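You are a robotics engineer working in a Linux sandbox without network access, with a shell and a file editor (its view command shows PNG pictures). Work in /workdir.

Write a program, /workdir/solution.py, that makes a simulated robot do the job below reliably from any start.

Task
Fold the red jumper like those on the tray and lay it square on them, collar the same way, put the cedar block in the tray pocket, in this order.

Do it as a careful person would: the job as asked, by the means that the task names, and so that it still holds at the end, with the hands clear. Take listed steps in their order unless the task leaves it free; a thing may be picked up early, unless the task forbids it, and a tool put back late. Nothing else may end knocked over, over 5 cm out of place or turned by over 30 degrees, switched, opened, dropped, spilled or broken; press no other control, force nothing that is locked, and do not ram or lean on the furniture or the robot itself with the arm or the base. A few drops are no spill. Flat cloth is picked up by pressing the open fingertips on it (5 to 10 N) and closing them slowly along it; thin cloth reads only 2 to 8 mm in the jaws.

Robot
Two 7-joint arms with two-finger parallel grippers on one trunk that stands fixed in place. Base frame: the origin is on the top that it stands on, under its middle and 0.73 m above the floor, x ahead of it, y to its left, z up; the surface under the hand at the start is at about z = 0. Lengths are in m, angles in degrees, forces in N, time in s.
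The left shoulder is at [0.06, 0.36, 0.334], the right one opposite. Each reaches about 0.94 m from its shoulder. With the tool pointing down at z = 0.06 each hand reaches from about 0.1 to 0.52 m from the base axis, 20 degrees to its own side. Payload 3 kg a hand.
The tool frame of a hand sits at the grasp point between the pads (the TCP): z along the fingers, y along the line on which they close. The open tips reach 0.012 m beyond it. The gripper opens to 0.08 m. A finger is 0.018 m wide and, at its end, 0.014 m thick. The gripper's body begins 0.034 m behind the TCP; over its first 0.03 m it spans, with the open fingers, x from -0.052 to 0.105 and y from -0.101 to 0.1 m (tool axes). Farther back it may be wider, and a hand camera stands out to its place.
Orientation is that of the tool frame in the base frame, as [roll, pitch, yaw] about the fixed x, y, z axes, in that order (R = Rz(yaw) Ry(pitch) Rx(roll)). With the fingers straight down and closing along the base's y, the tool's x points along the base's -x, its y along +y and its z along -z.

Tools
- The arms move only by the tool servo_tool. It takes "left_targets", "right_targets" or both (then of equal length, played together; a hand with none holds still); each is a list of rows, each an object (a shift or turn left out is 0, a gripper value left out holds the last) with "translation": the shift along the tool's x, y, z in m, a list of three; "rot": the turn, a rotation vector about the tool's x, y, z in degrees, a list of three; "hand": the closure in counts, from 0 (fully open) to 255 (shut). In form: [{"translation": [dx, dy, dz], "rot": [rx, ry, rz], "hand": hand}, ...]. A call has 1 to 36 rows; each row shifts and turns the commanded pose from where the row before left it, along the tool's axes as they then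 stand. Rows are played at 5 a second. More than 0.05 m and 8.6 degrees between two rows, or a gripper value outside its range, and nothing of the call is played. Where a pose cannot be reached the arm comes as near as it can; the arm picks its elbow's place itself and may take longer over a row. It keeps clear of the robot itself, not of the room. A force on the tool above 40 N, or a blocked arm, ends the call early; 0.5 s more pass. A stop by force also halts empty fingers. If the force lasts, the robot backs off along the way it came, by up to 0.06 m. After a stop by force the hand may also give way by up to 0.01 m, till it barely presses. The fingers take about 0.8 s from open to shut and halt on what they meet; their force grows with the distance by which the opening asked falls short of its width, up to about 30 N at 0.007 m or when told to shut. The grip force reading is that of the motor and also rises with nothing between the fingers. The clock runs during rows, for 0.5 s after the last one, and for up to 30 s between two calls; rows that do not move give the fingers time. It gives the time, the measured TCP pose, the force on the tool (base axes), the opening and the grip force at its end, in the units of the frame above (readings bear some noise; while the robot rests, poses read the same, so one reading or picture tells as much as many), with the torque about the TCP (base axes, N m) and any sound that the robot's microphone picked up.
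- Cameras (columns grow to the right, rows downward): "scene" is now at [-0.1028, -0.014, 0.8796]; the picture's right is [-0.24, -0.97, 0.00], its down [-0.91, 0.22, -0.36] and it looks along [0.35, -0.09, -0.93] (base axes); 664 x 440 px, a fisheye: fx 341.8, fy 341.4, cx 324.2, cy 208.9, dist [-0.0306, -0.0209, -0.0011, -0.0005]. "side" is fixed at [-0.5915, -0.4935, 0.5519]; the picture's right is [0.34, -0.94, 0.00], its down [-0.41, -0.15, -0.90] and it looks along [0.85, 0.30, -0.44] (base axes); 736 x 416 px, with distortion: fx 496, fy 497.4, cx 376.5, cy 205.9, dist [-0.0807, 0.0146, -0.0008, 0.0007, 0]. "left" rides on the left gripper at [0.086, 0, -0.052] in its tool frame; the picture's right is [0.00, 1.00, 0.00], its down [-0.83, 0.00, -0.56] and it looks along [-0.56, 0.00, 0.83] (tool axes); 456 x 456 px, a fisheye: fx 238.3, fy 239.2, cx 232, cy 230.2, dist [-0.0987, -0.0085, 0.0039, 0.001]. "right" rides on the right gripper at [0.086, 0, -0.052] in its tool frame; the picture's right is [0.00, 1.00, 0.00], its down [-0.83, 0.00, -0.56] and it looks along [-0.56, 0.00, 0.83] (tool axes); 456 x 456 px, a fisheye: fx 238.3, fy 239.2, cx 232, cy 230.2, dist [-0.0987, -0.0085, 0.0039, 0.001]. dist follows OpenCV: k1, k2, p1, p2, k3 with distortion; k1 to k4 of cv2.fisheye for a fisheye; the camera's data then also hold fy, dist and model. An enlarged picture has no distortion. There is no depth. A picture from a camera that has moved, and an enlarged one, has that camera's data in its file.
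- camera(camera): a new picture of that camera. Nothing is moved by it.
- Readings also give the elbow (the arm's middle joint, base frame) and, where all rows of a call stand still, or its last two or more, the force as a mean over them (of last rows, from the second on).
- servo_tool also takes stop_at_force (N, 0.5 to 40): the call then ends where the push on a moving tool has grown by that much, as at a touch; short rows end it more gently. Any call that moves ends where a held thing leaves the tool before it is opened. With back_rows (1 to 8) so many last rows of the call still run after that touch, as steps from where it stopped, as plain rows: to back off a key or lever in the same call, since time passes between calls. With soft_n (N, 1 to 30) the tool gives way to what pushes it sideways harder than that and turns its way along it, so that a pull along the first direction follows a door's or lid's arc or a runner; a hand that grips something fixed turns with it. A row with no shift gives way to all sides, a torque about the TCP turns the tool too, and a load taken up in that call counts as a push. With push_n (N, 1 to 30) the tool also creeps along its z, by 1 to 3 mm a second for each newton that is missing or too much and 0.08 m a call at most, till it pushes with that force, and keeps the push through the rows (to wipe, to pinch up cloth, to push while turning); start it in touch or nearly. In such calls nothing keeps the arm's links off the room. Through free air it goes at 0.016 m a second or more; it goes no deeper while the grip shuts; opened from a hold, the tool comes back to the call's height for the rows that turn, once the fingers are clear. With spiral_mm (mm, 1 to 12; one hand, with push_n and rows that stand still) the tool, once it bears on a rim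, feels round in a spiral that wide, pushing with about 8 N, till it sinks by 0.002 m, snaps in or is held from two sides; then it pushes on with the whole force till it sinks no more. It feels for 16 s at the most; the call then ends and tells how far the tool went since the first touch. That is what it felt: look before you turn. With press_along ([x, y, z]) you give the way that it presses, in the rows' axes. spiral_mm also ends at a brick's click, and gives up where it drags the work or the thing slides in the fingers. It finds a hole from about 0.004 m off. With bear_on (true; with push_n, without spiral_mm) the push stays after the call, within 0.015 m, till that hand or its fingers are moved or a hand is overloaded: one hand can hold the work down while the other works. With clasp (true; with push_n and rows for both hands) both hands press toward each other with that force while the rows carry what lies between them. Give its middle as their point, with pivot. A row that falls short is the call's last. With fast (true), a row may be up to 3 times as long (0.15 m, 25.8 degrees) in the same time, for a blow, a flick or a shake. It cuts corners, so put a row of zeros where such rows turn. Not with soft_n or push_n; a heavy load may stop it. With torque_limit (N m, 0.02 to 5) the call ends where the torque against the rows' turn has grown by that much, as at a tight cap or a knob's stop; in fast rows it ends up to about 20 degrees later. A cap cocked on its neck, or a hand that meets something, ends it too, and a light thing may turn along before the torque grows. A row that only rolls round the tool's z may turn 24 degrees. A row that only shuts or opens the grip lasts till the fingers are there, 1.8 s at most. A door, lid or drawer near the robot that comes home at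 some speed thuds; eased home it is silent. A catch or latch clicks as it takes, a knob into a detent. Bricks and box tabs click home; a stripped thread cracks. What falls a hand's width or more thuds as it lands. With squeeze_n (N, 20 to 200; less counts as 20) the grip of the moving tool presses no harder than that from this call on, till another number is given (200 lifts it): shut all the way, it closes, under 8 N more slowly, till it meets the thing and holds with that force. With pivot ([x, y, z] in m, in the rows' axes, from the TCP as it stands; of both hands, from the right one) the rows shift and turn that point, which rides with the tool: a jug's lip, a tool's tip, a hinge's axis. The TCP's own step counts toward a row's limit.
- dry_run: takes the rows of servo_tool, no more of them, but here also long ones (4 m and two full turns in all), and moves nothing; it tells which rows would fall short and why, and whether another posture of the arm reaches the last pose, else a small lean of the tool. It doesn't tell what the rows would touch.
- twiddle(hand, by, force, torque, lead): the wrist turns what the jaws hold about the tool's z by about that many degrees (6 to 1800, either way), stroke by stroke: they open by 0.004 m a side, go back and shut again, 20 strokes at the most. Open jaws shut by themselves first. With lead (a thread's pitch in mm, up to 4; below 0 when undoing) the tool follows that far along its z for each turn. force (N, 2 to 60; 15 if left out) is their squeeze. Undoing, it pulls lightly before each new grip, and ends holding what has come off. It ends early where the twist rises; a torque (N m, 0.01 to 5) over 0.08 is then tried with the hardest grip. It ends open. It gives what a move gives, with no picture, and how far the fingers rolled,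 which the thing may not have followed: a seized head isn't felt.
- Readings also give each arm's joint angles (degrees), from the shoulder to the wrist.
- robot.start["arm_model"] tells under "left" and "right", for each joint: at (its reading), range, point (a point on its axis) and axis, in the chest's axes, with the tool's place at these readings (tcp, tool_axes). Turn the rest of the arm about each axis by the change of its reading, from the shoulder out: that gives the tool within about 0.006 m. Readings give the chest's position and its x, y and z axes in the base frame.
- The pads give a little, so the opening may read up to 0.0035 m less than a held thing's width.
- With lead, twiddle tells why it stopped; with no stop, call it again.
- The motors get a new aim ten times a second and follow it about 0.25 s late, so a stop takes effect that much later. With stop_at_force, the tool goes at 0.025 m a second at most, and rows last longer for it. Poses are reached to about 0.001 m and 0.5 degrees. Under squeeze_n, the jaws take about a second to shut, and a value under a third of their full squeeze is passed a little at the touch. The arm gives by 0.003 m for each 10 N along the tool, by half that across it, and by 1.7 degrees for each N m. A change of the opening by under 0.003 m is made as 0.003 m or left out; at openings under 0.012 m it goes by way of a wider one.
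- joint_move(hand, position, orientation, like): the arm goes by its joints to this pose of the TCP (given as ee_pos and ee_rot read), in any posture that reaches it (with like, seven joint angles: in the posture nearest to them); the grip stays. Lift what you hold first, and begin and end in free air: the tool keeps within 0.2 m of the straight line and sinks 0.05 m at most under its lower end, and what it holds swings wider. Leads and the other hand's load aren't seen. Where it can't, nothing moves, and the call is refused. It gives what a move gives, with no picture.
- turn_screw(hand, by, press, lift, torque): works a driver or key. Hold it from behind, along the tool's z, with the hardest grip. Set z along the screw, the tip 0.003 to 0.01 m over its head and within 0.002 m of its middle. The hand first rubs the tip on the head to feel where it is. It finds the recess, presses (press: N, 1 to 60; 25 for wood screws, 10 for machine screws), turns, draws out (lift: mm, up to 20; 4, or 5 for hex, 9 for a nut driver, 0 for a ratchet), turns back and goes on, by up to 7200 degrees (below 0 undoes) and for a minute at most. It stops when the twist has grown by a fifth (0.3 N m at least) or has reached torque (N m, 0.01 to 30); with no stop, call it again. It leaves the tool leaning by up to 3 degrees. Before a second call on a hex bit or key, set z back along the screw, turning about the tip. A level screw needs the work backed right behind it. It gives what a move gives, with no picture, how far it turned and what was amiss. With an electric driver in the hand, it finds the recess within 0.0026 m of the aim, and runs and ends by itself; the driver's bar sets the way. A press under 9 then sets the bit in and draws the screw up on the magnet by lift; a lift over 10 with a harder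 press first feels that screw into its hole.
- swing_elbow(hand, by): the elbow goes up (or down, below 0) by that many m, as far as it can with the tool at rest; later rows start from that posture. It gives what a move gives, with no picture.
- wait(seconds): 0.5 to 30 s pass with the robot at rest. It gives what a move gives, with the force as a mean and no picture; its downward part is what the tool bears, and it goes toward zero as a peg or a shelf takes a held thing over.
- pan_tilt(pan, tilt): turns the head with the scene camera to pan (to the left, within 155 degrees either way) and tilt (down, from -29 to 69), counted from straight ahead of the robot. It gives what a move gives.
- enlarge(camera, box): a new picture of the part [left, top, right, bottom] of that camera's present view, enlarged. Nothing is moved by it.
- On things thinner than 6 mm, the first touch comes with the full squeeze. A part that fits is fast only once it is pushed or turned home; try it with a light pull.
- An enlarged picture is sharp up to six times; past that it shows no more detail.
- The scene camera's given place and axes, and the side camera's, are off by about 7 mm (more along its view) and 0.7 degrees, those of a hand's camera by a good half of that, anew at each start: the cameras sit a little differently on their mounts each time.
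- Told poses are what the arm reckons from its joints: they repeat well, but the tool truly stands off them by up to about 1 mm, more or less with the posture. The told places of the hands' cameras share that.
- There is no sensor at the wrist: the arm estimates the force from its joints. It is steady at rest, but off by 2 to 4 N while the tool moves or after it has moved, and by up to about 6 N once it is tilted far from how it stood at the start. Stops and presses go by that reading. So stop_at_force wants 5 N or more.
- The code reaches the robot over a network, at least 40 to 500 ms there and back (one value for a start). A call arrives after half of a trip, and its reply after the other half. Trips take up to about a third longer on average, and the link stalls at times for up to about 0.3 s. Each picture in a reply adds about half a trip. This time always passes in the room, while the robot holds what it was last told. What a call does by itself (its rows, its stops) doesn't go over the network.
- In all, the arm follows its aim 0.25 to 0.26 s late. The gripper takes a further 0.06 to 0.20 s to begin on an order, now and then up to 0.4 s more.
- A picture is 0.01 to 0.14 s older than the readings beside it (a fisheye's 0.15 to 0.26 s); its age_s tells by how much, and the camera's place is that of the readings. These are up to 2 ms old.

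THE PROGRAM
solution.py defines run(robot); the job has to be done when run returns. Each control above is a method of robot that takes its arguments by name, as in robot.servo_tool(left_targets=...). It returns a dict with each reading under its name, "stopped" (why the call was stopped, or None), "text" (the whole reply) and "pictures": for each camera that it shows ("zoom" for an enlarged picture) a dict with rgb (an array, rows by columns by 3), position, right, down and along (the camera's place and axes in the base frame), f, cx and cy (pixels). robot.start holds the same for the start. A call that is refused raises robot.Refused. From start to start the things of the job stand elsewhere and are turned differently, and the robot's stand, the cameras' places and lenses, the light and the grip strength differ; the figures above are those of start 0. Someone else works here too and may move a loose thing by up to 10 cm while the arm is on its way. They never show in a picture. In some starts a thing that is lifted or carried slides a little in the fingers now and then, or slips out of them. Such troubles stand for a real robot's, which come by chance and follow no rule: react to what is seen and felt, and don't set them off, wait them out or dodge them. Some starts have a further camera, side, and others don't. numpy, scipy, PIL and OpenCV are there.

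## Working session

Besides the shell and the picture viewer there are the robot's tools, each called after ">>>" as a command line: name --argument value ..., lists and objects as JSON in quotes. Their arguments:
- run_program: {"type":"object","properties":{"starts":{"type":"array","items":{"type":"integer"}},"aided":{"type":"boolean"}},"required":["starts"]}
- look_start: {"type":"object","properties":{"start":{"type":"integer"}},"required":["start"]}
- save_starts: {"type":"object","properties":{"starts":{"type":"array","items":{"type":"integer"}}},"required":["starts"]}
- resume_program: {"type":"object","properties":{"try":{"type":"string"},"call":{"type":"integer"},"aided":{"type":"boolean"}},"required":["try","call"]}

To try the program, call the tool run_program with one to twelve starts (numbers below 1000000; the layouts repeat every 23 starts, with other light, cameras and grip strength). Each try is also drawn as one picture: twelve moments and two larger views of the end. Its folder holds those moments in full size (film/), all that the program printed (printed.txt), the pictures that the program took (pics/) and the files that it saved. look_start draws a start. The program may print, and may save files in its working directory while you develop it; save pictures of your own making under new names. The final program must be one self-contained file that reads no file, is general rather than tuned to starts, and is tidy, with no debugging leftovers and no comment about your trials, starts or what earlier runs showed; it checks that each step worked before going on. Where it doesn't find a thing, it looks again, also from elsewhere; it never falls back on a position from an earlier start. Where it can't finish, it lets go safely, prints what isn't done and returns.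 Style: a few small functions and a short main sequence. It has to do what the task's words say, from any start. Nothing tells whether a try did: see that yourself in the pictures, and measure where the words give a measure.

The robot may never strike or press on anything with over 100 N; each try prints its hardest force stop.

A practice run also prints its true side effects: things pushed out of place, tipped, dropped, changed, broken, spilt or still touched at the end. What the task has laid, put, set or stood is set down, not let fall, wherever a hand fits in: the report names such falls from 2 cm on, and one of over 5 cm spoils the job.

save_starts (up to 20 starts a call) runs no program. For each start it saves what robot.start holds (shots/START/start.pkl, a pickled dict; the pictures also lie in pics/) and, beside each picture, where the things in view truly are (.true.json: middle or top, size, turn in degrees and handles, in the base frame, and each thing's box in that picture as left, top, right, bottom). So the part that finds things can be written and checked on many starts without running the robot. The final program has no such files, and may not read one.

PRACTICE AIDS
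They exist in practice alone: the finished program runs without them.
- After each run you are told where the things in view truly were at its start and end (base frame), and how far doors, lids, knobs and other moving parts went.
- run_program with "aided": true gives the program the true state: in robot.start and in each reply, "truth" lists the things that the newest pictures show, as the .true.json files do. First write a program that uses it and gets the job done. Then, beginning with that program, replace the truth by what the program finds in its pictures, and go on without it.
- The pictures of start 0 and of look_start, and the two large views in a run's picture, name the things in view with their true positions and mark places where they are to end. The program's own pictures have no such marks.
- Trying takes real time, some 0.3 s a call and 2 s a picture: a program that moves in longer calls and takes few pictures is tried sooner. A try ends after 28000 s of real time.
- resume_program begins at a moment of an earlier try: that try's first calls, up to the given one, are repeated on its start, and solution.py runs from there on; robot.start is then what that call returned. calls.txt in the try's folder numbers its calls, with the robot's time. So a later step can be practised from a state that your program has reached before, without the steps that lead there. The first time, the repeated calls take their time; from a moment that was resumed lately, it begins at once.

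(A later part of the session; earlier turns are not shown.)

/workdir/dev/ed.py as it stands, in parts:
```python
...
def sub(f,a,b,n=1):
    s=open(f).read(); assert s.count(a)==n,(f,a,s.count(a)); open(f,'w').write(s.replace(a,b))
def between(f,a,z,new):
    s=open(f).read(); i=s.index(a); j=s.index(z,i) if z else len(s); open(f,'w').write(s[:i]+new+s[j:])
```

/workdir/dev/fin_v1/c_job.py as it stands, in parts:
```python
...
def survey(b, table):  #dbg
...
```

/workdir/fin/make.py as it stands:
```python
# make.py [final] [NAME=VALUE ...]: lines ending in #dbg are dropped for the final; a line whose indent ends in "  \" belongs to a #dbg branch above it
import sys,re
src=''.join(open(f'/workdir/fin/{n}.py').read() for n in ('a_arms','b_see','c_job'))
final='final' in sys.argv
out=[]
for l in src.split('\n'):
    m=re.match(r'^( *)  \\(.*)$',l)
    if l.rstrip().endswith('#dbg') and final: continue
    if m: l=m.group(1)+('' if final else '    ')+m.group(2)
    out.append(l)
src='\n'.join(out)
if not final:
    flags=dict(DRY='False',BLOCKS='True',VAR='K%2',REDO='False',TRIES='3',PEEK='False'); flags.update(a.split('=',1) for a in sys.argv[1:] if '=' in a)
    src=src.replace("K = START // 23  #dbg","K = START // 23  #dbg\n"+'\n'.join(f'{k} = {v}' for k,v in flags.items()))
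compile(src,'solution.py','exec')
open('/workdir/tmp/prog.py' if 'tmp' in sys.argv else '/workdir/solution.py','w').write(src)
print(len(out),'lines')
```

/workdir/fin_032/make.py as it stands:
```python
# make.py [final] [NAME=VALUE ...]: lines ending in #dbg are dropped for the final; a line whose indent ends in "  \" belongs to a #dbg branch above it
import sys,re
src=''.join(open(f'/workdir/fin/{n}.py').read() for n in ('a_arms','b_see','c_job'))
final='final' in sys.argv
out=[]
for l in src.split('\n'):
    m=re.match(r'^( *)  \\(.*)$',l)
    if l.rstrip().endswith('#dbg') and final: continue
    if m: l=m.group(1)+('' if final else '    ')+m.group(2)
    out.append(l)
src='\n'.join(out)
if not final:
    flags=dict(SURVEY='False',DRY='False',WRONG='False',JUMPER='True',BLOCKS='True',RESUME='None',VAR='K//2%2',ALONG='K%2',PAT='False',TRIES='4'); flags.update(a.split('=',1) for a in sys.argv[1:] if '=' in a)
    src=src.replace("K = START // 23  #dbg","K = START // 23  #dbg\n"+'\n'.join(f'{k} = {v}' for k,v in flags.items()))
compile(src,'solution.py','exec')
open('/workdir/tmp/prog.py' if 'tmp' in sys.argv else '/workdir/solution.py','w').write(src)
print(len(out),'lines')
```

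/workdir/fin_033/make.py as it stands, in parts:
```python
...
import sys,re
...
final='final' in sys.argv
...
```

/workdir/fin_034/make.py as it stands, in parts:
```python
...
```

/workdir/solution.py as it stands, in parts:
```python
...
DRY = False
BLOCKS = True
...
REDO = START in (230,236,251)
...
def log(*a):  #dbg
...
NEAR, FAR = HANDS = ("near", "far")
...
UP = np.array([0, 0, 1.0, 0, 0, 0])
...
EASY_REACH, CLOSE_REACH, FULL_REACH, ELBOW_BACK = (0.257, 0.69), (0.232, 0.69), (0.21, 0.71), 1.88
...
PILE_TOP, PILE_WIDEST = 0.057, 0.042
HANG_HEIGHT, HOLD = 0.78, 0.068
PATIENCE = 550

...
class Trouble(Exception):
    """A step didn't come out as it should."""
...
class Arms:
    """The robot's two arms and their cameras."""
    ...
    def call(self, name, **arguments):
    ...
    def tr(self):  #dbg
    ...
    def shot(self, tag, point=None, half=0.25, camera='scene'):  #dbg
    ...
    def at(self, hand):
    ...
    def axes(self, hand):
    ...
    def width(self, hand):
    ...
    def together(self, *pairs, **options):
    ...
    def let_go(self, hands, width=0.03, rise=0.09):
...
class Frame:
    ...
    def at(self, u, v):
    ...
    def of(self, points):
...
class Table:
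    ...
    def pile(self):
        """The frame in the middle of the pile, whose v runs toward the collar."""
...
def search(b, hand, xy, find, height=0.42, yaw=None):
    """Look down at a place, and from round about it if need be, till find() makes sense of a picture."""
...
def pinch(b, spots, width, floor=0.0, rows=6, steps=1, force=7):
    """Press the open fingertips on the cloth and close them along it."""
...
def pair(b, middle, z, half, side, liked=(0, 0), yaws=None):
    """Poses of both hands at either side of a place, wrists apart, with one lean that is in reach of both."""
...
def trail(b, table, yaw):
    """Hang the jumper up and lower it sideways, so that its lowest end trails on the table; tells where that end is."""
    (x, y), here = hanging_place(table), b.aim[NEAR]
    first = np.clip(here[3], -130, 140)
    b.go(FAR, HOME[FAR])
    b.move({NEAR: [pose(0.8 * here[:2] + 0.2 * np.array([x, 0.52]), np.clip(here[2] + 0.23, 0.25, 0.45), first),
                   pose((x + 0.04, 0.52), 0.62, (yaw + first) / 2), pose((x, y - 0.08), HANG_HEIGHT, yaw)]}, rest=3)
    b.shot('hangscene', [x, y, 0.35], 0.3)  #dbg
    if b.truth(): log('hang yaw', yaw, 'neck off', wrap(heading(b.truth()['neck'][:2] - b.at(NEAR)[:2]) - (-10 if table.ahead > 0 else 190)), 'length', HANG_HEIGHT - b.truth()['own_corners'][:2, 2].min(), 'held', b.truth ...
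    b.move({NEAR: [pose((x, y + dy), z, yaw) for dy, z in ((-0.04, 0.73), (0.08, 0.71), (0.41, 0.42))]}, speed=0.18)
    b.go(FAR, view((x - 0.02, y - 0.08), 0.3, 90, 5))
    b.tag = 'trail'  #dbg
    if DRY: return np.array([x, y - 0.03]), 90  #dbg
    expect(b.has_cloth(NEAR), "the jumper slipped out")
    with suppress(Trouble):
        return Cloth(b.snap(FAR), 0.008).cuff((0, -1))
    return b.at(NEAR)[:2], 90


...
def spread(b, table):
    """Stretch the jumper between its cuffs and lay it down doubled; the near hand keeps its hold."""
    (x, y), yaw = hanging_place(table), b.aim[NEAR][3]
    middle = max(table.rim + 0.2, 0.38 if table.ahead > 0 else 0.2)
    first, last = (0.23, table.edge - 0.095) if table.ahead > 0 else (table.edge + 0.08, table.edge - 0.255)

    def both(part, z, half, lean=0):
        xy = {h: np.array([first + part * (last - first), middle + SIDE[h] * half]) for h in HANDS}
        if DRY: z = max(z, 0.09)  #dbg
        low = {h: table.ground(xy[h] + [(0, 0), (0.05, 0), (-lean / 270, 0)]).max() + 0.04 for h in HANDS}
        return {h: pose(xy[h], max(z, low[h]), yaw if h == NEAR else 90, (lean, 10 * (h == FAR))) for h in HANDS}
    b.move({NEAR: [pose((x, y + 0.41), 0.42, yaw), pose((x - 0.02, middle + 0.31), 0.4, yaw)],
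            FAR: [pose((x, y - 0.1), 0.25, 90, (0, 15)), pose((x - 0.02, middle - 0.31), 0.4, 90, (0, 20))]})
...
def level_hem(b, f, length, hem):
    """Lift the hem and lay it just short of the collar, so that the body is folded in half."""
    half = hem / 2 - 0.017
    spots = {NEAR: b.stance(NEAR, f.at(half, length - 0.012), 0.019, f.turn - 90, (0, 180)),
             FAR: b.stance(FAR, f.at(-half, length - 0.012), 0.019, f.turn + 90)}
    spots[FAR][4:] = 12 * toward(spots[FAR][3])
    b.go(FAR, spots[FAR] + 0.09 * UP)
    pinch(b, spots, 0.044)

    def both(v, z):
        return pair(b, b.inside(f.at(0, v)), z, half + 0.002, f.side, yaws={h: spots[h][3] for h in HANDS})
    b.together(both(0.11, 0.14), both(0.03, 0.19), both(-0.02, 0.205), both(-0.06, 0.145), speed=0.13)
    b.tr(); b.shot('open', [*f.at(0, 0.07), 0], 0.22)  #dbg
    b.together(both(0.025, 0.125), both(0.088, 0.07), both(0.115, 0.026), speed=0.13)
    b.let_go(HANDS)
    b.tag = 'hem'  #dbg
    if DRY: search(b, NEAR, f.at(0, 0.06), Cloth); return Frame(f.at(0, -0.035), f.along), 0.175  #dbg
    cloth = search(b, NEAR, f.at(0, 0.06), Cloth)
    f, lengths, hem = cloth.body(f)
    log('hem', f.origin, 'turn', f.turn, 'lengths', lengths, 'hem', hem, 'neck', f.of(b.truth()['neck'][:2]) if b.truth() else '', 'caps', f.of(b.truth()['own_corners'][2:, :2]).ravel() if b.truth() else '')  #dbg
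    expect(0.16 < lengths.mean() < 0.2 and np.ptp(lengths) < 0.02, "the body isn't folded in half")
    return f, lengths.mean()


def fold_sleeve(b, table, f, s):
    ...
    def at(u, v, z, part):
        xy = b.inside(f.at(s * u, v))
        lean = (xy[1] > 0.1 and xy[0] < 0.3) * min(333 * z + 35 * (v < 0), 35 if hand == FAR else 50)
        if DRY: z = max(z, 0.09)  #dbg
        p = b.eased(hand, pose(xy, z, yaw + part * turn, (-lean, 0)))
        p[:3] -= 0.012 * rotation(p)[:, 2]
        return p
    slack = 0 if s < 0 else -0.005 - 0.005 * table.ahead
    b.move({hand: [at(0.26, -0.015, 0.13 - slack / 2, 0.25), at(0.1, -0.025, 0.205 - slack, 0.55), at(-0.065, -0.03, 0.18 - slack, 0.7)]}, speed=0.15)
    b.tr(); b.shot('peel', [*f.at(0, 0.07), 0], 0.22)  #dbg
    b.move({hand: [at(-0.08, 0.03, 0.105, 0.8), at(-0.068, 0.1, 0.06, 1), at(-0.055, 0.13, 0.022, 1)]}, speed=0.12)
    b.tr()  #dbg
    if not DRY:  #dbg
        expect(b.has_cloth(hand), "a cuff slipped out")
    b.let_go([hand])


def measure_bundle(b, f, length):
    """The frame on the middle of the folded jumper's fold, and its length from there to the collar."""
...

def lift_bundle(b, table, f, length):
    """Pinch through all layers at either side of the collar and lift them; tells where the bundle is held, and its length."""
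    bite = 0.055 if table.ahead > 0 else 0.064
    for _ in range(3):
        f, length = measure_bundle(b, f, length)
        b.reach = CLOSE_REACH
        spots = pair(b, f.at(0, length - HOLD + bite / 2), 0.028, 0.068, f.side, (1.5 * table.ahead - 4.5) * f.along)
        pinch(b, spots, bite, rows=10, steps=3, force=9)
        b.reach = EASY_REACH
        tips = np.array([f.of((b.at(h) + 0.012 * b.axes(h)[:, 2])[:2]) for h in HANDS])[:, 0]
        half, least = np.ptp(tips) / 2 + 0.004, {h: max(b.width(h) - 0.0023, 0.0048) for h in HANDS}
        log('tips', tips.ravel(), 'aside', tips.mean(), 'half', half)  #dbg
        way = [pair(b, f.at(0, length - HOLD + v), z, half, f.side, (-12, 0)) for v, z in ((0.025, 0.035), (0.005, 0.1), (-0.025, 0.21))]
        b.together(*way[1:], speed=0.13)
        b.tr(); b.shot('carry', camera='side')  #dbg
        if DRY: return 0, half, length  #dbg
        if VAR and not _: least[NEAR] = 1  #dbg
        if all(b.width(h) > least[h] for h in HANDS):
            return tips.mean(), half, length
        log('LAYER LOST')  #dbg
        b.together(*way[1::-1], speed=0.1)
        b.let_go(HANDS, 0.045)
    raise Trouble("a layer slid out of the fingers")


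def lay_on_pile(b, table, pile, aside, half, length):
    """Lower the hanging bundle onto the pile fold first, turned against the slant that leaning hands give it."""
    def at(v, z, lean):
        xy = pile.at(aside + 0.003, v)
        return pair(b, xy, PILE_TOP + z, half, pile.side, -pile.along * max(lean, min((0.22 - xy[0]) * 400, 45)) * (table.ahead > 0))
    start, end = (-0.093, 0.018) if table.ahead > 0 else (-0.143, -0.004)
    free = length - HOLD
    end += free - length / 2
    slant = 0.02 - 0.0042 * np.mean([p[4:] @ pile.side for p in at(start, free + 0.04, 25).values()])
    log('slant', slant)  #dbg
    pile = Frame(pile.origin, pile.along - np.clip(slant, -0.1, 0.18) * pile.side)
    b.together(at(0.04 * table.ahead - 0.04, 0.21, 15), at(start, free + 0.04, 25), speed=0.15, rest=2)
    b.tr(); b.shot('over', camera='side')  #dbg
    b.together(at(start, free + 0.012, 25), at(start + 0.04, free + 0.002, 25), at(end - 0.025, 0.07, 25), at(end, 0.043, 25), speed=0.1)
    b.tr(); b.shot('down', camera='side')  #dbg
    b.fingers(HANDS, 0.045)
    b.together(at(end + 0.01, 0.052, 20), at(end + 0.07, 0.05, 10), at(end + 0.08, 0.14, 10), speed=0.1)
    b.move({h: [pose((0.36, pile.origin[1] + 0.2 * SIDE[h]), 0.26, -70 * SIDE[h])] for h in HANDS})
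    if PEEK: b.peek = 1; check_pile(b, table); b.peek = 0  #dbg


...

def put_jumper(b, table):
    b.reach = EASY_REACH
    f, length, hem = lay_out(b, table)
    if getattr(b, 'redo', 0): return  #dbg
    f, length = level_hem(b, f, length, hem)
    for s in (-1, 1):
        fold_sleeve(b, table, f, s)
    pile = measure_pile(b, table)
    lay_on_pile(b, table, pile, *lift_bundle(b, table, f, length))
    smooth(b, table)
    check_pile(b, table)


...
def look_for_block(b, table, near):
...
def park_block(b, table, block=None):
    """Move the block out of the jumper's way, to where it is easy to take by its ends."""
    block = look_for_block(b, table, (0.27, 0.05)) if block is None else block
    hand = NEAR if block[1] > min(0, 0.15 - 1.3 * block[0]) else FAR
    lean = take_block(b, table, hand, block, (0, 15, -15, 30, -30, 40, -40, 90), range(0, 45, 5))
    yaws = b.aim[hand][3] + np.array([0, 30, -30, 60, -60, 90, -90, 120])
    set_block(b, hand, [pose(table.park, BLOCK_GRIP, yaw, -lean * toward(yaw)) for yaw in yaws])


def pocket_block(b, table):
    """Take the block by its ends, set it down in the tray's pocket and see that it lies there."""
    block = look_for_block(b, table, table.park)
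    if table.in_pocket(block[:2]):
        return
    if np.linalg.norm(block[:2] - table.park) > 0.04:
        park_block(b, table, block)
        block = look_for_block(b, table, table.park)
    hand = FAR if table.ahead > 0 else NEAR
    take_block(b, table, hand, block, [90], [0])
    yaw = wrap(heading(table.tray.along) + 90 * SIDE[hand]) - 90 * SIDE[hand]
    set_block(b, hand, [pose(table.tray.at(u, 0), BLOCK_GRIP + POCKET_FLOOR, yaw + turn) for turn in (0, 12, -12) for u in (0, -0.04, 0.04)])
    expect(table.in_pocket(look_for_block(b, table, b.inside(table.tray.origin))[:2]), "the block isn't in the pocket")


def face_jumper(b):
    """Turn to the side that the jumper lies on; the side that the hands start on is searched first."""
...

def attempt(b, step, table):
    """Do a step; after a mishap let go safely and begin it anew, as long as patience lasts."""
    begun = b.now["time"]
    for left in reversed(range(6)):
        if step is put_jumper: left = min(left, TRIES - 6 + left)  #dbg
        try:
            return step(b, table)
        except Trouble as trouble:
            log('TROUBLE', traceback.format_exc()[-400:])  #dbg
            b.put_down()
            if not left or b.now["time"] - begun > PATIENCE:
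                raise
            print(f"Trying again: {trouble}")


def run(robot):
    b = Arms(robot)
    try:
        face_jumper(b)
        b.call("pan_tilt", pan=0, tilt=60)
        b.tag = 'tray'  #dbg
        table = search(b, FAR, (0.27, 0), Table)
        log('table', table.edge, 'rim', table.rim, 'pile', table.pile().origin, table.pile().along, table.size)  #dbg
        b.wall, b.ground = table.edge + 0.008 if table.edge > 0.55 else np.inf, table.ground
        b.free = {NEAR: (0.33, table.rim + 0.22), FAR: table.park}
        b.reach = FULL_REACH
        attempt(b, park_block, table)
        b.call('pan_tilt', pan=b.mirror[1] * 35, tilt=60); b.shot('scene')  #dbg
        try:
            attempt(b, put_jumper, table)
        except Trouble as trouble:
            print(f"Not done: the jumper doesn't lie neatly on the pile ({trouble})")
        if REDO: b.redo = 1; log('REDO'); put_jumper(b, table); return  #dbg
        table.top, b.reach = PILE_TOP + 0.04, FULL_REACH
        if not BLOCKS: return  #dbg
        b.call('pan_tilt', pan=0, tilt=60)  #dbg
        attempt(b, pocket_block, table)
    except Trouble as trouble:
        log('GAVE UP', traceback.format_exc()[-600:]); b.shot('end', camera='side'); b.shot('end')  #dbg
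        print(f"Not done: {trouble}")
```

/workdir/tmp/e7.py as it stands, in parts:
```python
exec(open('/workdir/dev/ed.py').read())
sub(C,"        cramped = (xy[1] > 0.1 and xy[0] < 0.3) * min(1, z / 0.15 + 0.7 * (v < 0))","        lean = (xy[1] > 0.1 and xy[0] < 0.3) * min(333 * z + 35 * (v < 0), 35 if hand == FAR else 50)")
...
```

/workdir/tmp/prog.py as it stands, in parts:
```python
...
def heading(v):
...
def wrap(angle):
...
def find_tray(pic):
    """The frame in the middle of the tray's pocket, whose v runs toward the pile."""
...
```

```bash
cd /workdir; cat dev/ed.py; cat > tmp/e.py <<'E'
exec(open('/workdir/dev/ed.py').read())
between(C,'def lift_bundle(','def lay_on_pile(','''def lift_bundle(b, table, f, length):
    """Pinch through all layers at either side of the collar and lift them; tells the middle and half width of the hold."""
    bite, b.reach = 0.055 if table.ahead > 0 else 0.064, CLOSE_REACH
    spots = pair(b, f.at(0, length - HOLD + bite / 2), 0.028, 0.068, f.side, (1.5 * table.ahead - 4.5) * f.along)
    pinch(b, spots, bite, rows=10, steps=3, force=9)
    b.reach = EASY_REACH
    tips = np.array([f.of((b.at(h) + 0.012 * b.axes(h)[:, 2])[:2]) for h in HANDS])[:, 0]
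    half, least = np.ptp(tips) / 2 + 0.004, {h: max(b.width(h) - 0.0023, 0.0048) for h in HANDS}
    log('tips', tips.ravel(), 'aside', tips.mean(), 'half', half)  #dbg
    way = [pair(b, f.at(0, length - HOLD + v), z, half, f.side, (-12, 0)) for v, z in ((0.025, 0.035), (0.005, 0.1), (-0.025, 0.21))]
    b.together(*way[1:], speed=0.13, rest=2)
    b.tr(); b.shot('carry', camera='side')  #dbg
    if DRY: return 0, half  #dbg
    if any(b.width(h) < least[h] for h in HANDS):
        b.together(way[1], way[0], speed=0.1)
        b.let_go(HANDS, 0.045)
        raise Trouble("a layer slid out of the fingers")
    return tips.mean(), half


''')
sub(C,'''    lay_on_pile(b, table, pile, *lift_bundle(b, table, f, length))''','''    f, length = measure_bundle(b, f, length)
    lay_on_pile(b, table, pile, length, *lift_bundle(b, table, f, length))''')
sub(C,'def lay_on_pile(b, table, pile, aside, half, length):','def lay_on_pile(b, table, pile, length, aside, half):')
sub(C,'(table.edge + 0.08, table.edge - 0.255)','(table.edge + 0.08, max(table.edge - 0.255, 0.177))')
sub(C,'HANG_HEIGHT, yaw)]}, rest=3)','HANG_HEIGHT, yaw)]}, rest=5)')
sub(C,'both(-0.06, 0.145), speed=0.13)','both(-0.06, 0.145), speed=0.13, rest=1)')
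sub(C,'0.18 - slack, 0.7)]}, speed=0.15)','0.18 - slack, 0.7)]}, speed=0.15, rest=1)')
sub(C,'at(start, free + 0.04, 25), speed=0.15, rest=2)','at(start, free + 0.04, 25), speed=0.15, rest=4)')
sub(C,'at(end, 0.043, 25), speed=0.1)','at(end, 0.043, 25), speed=0.1, rest=1)')
sub(C,'''def put_jumper(b, table):
''','''def put_jumper(b, table):
    """Fold the jumper and lay it on the pile."""
''')
sub(C,'''    block = look_for_block(b, table, (0.27, 0.05)) if block is None else block
''','''    b.reach = FULL_REACH
    block = look_for_block(b, table, (0.27, 0.05)) if block is None else block
''')
sub(C,'''    block = look_for_block(b, table, table.park)
    if table.in_pocket''','''    table.top, b.reach = PILE_TOP + 0.04, FULL_REACH
    block = look_for_block(b, table, table.park)
    if table.in_pocket''')
s=open(C).read()
i=s.index('def run(robot):')
s=s[:i]+'''def run(robot):
    b, undone = Arms(robot), "the jumper isn't folded on the pile and the block isn't in the pocket"
    try:
        table = survey(b)
        attempt(b, park_block, table)
        b.call('pan_tilt', pan=b.mirror[1] * 35, tilt=60); b.shot('scene')  #dbg
        attempt(b, put_jumper, table)
        if REDO: b.redo = 1; log('REDO'); put_jumper(b, table); return  #dbg
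        if not BLOCKS: return  #dbg
        b.call('pan_tilt', pan=0, tilt=60)  #dbg
        undone = "the block isn't in the pocket"
        attempt(b, pocket_block, table)
    except Trouble as trouble:
        log('GAVE UP', traceback.format_exc()[-600:]); b.shot('end', camera='side'); b.shot('end')  #dbg
        print(f"Not done: {undone} ({trouble})")
'''
s=s.replace('''def attempt(b, step, table):''','''def survey(b):
    """Find the jumper, the tray and the table's edge, and tell the arms what to keep clear of."""
    face_jumper(b)
    b.call("pan_tilt", pan=0, tilt=60)
    b.tag = 'tray'  #dbg
    table = search(b, FAR, (0.27, 0), Table)
    log('table', table.edge, 'rim', table.rim, 'pile', table.pile().origin, table.pile().along, table.size)  #dbg
    b.wall, b.ground = table.edge + 0.008 if table.edge > 0.55 else np.inf, table.ground
    b.free = {NEAR: (0.33, table.rim + 0.22), FAR: table.park}
    return table


def attempt(b, step, table):''')
open(C,'w').write(s)
sub(A,'PATIENCE = 550','PATIENCE = 600')
E
python3 tmp/e.py; python3 fin/make.py final; python3 -m pyflakes solution.py; grep -n "dbg\|log(\|truth\|DRY\|tag" solution.py; awk 'length>140' solution.py | wc -l
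```

```text
A,B,C='/workdir/fin/a_arms.py','/workdir/fin/b_see.py','/workdir/fin/c_job.py'
def sub(f,a,b,n=1):
    s=open(f).read(); assert s.count(a)==n,(f,a,s.count(a)); open(f,'w').write(s.replace(a,b))
def between(f,a,z,new):
    s=open(f).read(); i=s.index(a); j=s.index(z,i) if z else len(s); open(f,'w').write(s[:i]+new+s[j:])
909 lines
366:        r, g, b = np.log(cv2.GaussianBlur(rgb.astype(np.float32), (0, 0), 0.8) + 4).transpose(2, 0, 1)
5
python3.13: No module named pyflakes
```

```bash
cd /workdir; python3 fin/make.py tmp; cat > dev/t21.py <<'E'
import os,glob,re,pickle,sys
os.chdir('/workdir/tmp'); exec(open('/workdir/tmp/prog.py').read())
for run in sys.argv[1].split(','):
 for d in sorted(glob.glob(f'/workdir/runs/{run}_*')):
  ps=sorted(glob.glob(d+'/*_final.pkl'))
  if not ps: continue
  t=find_tray(pickle.load(open(sorted(glob.glob(d+'/*_tray2.pkl'))[-1],'rb')))
  try:
    n=find_tray(pickle.load(open(ps[-1],'rb')))
    print(d[14:],t.of(n.origin).round(4),round(wrap(heading(n.along)-heading(t.along)),1))
  except Trouble as e: print(d[14:],e)
E
python3 dev/t21.py 033,034,035,036
cat > dev/undef.py <<'E'
import symtable,builtins,sys,ast
src=open('/workdir/solution.py').read(); top=symtable.symtable(src,'s','exec')
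names={s.get_name() for s in top.get_symbols() if s.is_assigned() or s.is_imported() or s.is_namespace()}
used=set()
def walk(t):
    for s in t.get_symbols():
        if s.is_referenced() and (s.is_global() or t is top):
            used.add(s.get_name())
            if s.get_name() not in names and not hasattr(builtins,s.get_name()): print('UNDEF',t.get_name(),s.get_name())
        if t is not top and s.is_local() and not s.is_referenced() and not s.is_free() and s.get_name() not in('_','self') and t.get_type()=='function' and not any(s.get_name() in [x.get_name() for x in c.get_symbols()] for c in t.get_children()): print('unused local',t.get_name(),s.get_name())
    for c in t.get_children(): walk(c)
walk(top); print('unused',names-used)
tree=ast.parse(src)
attrs={n.attr for n in ast.walk(tree) if isinstance(n,ast.Attribute) and isinstance(n.ctx,ast.Load)}
stored={n.attr for n in ast.walk(tree) if isinstance(n,ast.Attribute) and isinstance(n.ctx,ast.Store)}|{f.name for c in ast.walk(tree) if isinstance(c,ast.ClassDef) for f in c.body if isinstance(f,ast.FunctionDef)}
print('never read',stored-attrs)
own={n.attr for n in ast.walk(tree) if isinstance(n,ast.Attribute) and isinstance(n.value,ast.Name) and n.value.id in('b','self','table','sight','cloth','f','pile')}
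print('not defined',own-stored)
E
python3 dev/undef.py
```

```text
1033 lines
033_start140 [-0.     -0.0029] -2.4
033_start146 [-0.     -0.0001] 0.1
033_start150 [-0.0003 -0.0009] 0.9
033_start153 [-0.0003 -0.0021] 3.4
033_start157 [-0.0005 -0.0007] 4.0
033_start158 [-0.0005 -0.002 ] -2.7
033_start167 [ 0.0002 -0.0011] 1.7
034_start184 [ 0.0002 -0.0002] -0.6
034_start185 [ 0. -0.] 0.0
034_start186 [-0.0017  0.0002] 1.2
034_start187 [-0.0004 -0.0046] 5.9
034_start188 [-0.001  -0.0015] -1.0
034_start189 [-0.0007 -0.0003] -0.2
034_start191 [ 0.     -0.0009] -0.8
034_start193 [-0.0015  0.002 ] 1.5
034_start197 [0.0003 0.0001] 0.9
034_start200 [-0.0005 -0.0004] 0.9
034_start201 [-0.0004 -0.0008] 1.8
035_start209 [0.0001 0.0002] 1.2
035_start215 [-0.0017  0.0009] 0.7
035_start217 [-0.0011 -0.001 ] 0.7
035_start219 [ 0.0004 -0.0006] 1.2
035_start222 [-0.0003 -0.0021] -0.2
035_start225 [-0.0007 -0.0003] 0.3
035_start226 [-0.0008 -0.0001] 0.0
035_start229 [ 0.0006 -0.0013] -1.8
036_start230 [ 0.0007 -0.0001] 0.0
036_start236 [ 0.0003 -0.0019] 2.8
036_start239 [0.0008 0.0005] -1.1
036_start240 [-0. -0.] 0.0
036_start241 [-0.0003 -0.0002] -0.1
036_start248 [-0.0012 -0.0002] -0.5
036_start250 [ 0.0005 -0.0005] -0.8
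036_start251 [ 0.0027 -0.0002] -1.5
036_start261 [ 0.0003 -0.0009] 2.4
unused local lambda xy
unused local face feet
unused local genexpr .0
unused local path start
unused local path ticks
unused local play first
unused local move rest
unused local move done
unused local genexpr .0
unused local together pairs
unused local fingers width
unused local let_go rise
unused local project points
unused local shoulders_show dark
unused local shoulders_show rows
unused local pinch floor
unused local pinch rows
unused local pinch again
unused local pinch part
unused local pinch bare
unused local pinch closing
unused local pair middle
unused local pair z
unused local pair side
unused local pair tilt
unused local pair cost
unused local genexpr .0
unused local take_end find
unused local both part
unused local both z
unused local both half
unused local both lean
unused local both xy
unused local both low
unused local measure_bundle b
unused local measure_bundle outline
unused local measure_pile b
unused local genexpr .0
unused local genexpr .0
unused local smooth at
unused local take_block leans
unused local park_block lean
unused local pocket_block yaw
unused {'run'}
never read {'__init__'}
not defined set()
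```

```bash
cd /workdir; cat > dev/t22.py <<'E'
import glob,pickle,numpy as np
n=0
for d in sorted(glob.glob('/workdir/runs/0[23]*_*')):
    ps=sorted(glob.glob(d+'/*.pkl')); tr={}
    for p in ps:
        if not any(k in p for k in ('tray','block','side','where','final')): continue
        try: a=pickle.load(open(p,'rb')).get('all') or {}
        except Exception: continue
        for k,v in a.items():
            if 'centre' in v and k not in('red jumper','cedar block'): tr.setdefault(k,[]).append(np.abs(np.array(v['centre'][:2])))
    n+=bool(tr)
    for k,v in tr.items():
        m=np.ptp(v,axis=0).max()
        if m>0.01: print(d,k,round(m,3))
print(n)
E
timeout 300 python3 dev/t22.py; export OMP_NUM_THREADS=1; python3 fin/make.py tmp DRY=True; python3 dev/fake.py all > tmp/f.txt 2>&1; python3 dev/fs.py
```

```text
/workdir/runs/029_start54 folded grey jumper 0.011
/workdir/runs/029_start54 folded cream jumper 0.012
142
1033 lines
take_end:622/pinch:577 SWING near 0.0 [[0.22, 0.64, 0.02], [0.28, -0.66, 0.3]] | 10A
lay_out:709/spread:683 SWING near 0.0 [[0.23, 0.7, 0.34], [0.23, 0.06, 0.34]] | 18A 1A
level_hem:737 arms sh-hub 0.005 [[0.49, 0.73, 0.12], [0.31, 0.29, 0.12]] | 16A
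level_hem:738/pinch:575 arms sh-hub 0.008 [[0.43, 0.73, 0.2], [0.3, 0.28, 0.11]] | 16A
fold_sleeve:778 arms sh-palm -0.009 [[0.45, 0.43, 0.45], [0.2, 0.28, 0.2]] | 15B 17B 19B 2B 3B 6B 12B 8B
fold_sleeve:780 arms sh-hub 0.011 [[0.45, 0.43, 0.45], [0.31, 0.34, 0.07]] | 15B 2B
fold_sleeve:780 arms sh-palm 0.011 [[0.45, 0.43, 0.45], [0.21, 0.27, 0.17]] | 8B
lay_on_pile:846 arms hub-hub -0.014 [[0.08, 0.07, 0.2], [0.08, -0.07, 0.2]] | 9A 7A 20A
lay_on_pile:848 arms hub-hub -0.023 [[0.32, 0.03, 0.1], [0.32, -0.11, 0.1]] | 17B 6B 9A 15B 2B 19B 7A 12B 22A 3B 5A 13A 4A 1A 14A 21A 16A 0A 20A 11A 8B 18A 10A
lay_on_pile:850 arms hub-hub -0.023 [[0.32, 0.03, 0.1], [0.32, -0.11, 0.1]] | 17B 6B 15B 2B 19B 7A 12B 9A 22A 3B 5A 13A 4A 1A 14A 21A 16A 0A 20A 11A 8B 18A 10A
lay_on_pile:851 arms hub-hub -0.018 [[0.3, 0.08, 0.11], [0.3, -0.06, 0.11]] | 7A 5A 13A 9A 17B 22A 6B 4A 14A 19B 12B 2B 8B 1A 3B 16A 21A 20A 11A 0A 15B 18A
park_block:966/set_block:949 arms hub-sh 0.005 [[0.36, -0.35, 0.12], [0.28, -0.66, 0.3]] | 8B
park_block:966/set_block:955 arms hub-sh 0.005 [[0.36, -0.35, 0.12], [0.28, -0.66, 0.3]] | 8B
park_block:966/set_block:956 arms hub-sh 0.008 [[0.36, -0.35, 0.16], [0.28, -0.66, 0.3]] | 8B
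pocket_block:979/take_block:927 arms hub-sh 0.006 [[0.36, -0.35, 0.13], [0.28, -0.66, 0.3]] | 8B
pocket_block:979/take_block:938 arms hub-sh 0.006 [[0.36, -0.35, 0.13], [0.28, -0.66, 0.3]] | 8B
pocket_block:981/set_block:949 arms hub-sh -0.008 [[0.29, -0.28, 0.19], [0.28, -0.66, 0.3]] | 8B
pocket_block:981/set_block:949 arms palm-sh -0.006 [[0.21, -0.21, 0.18], [0.28, -0.66, 0.3]] | 8B
face_jumper:991/search:561 near backwall -0.013 [[0.34, 0.4, 0.3], [0.48, 0.09, 0.32]] | 19B
face_jumper:991/search:563 near backwall -0.013 [[0.34, 0.4, 0.3], [0.28, -0.66, 0.3]] | 19B
```

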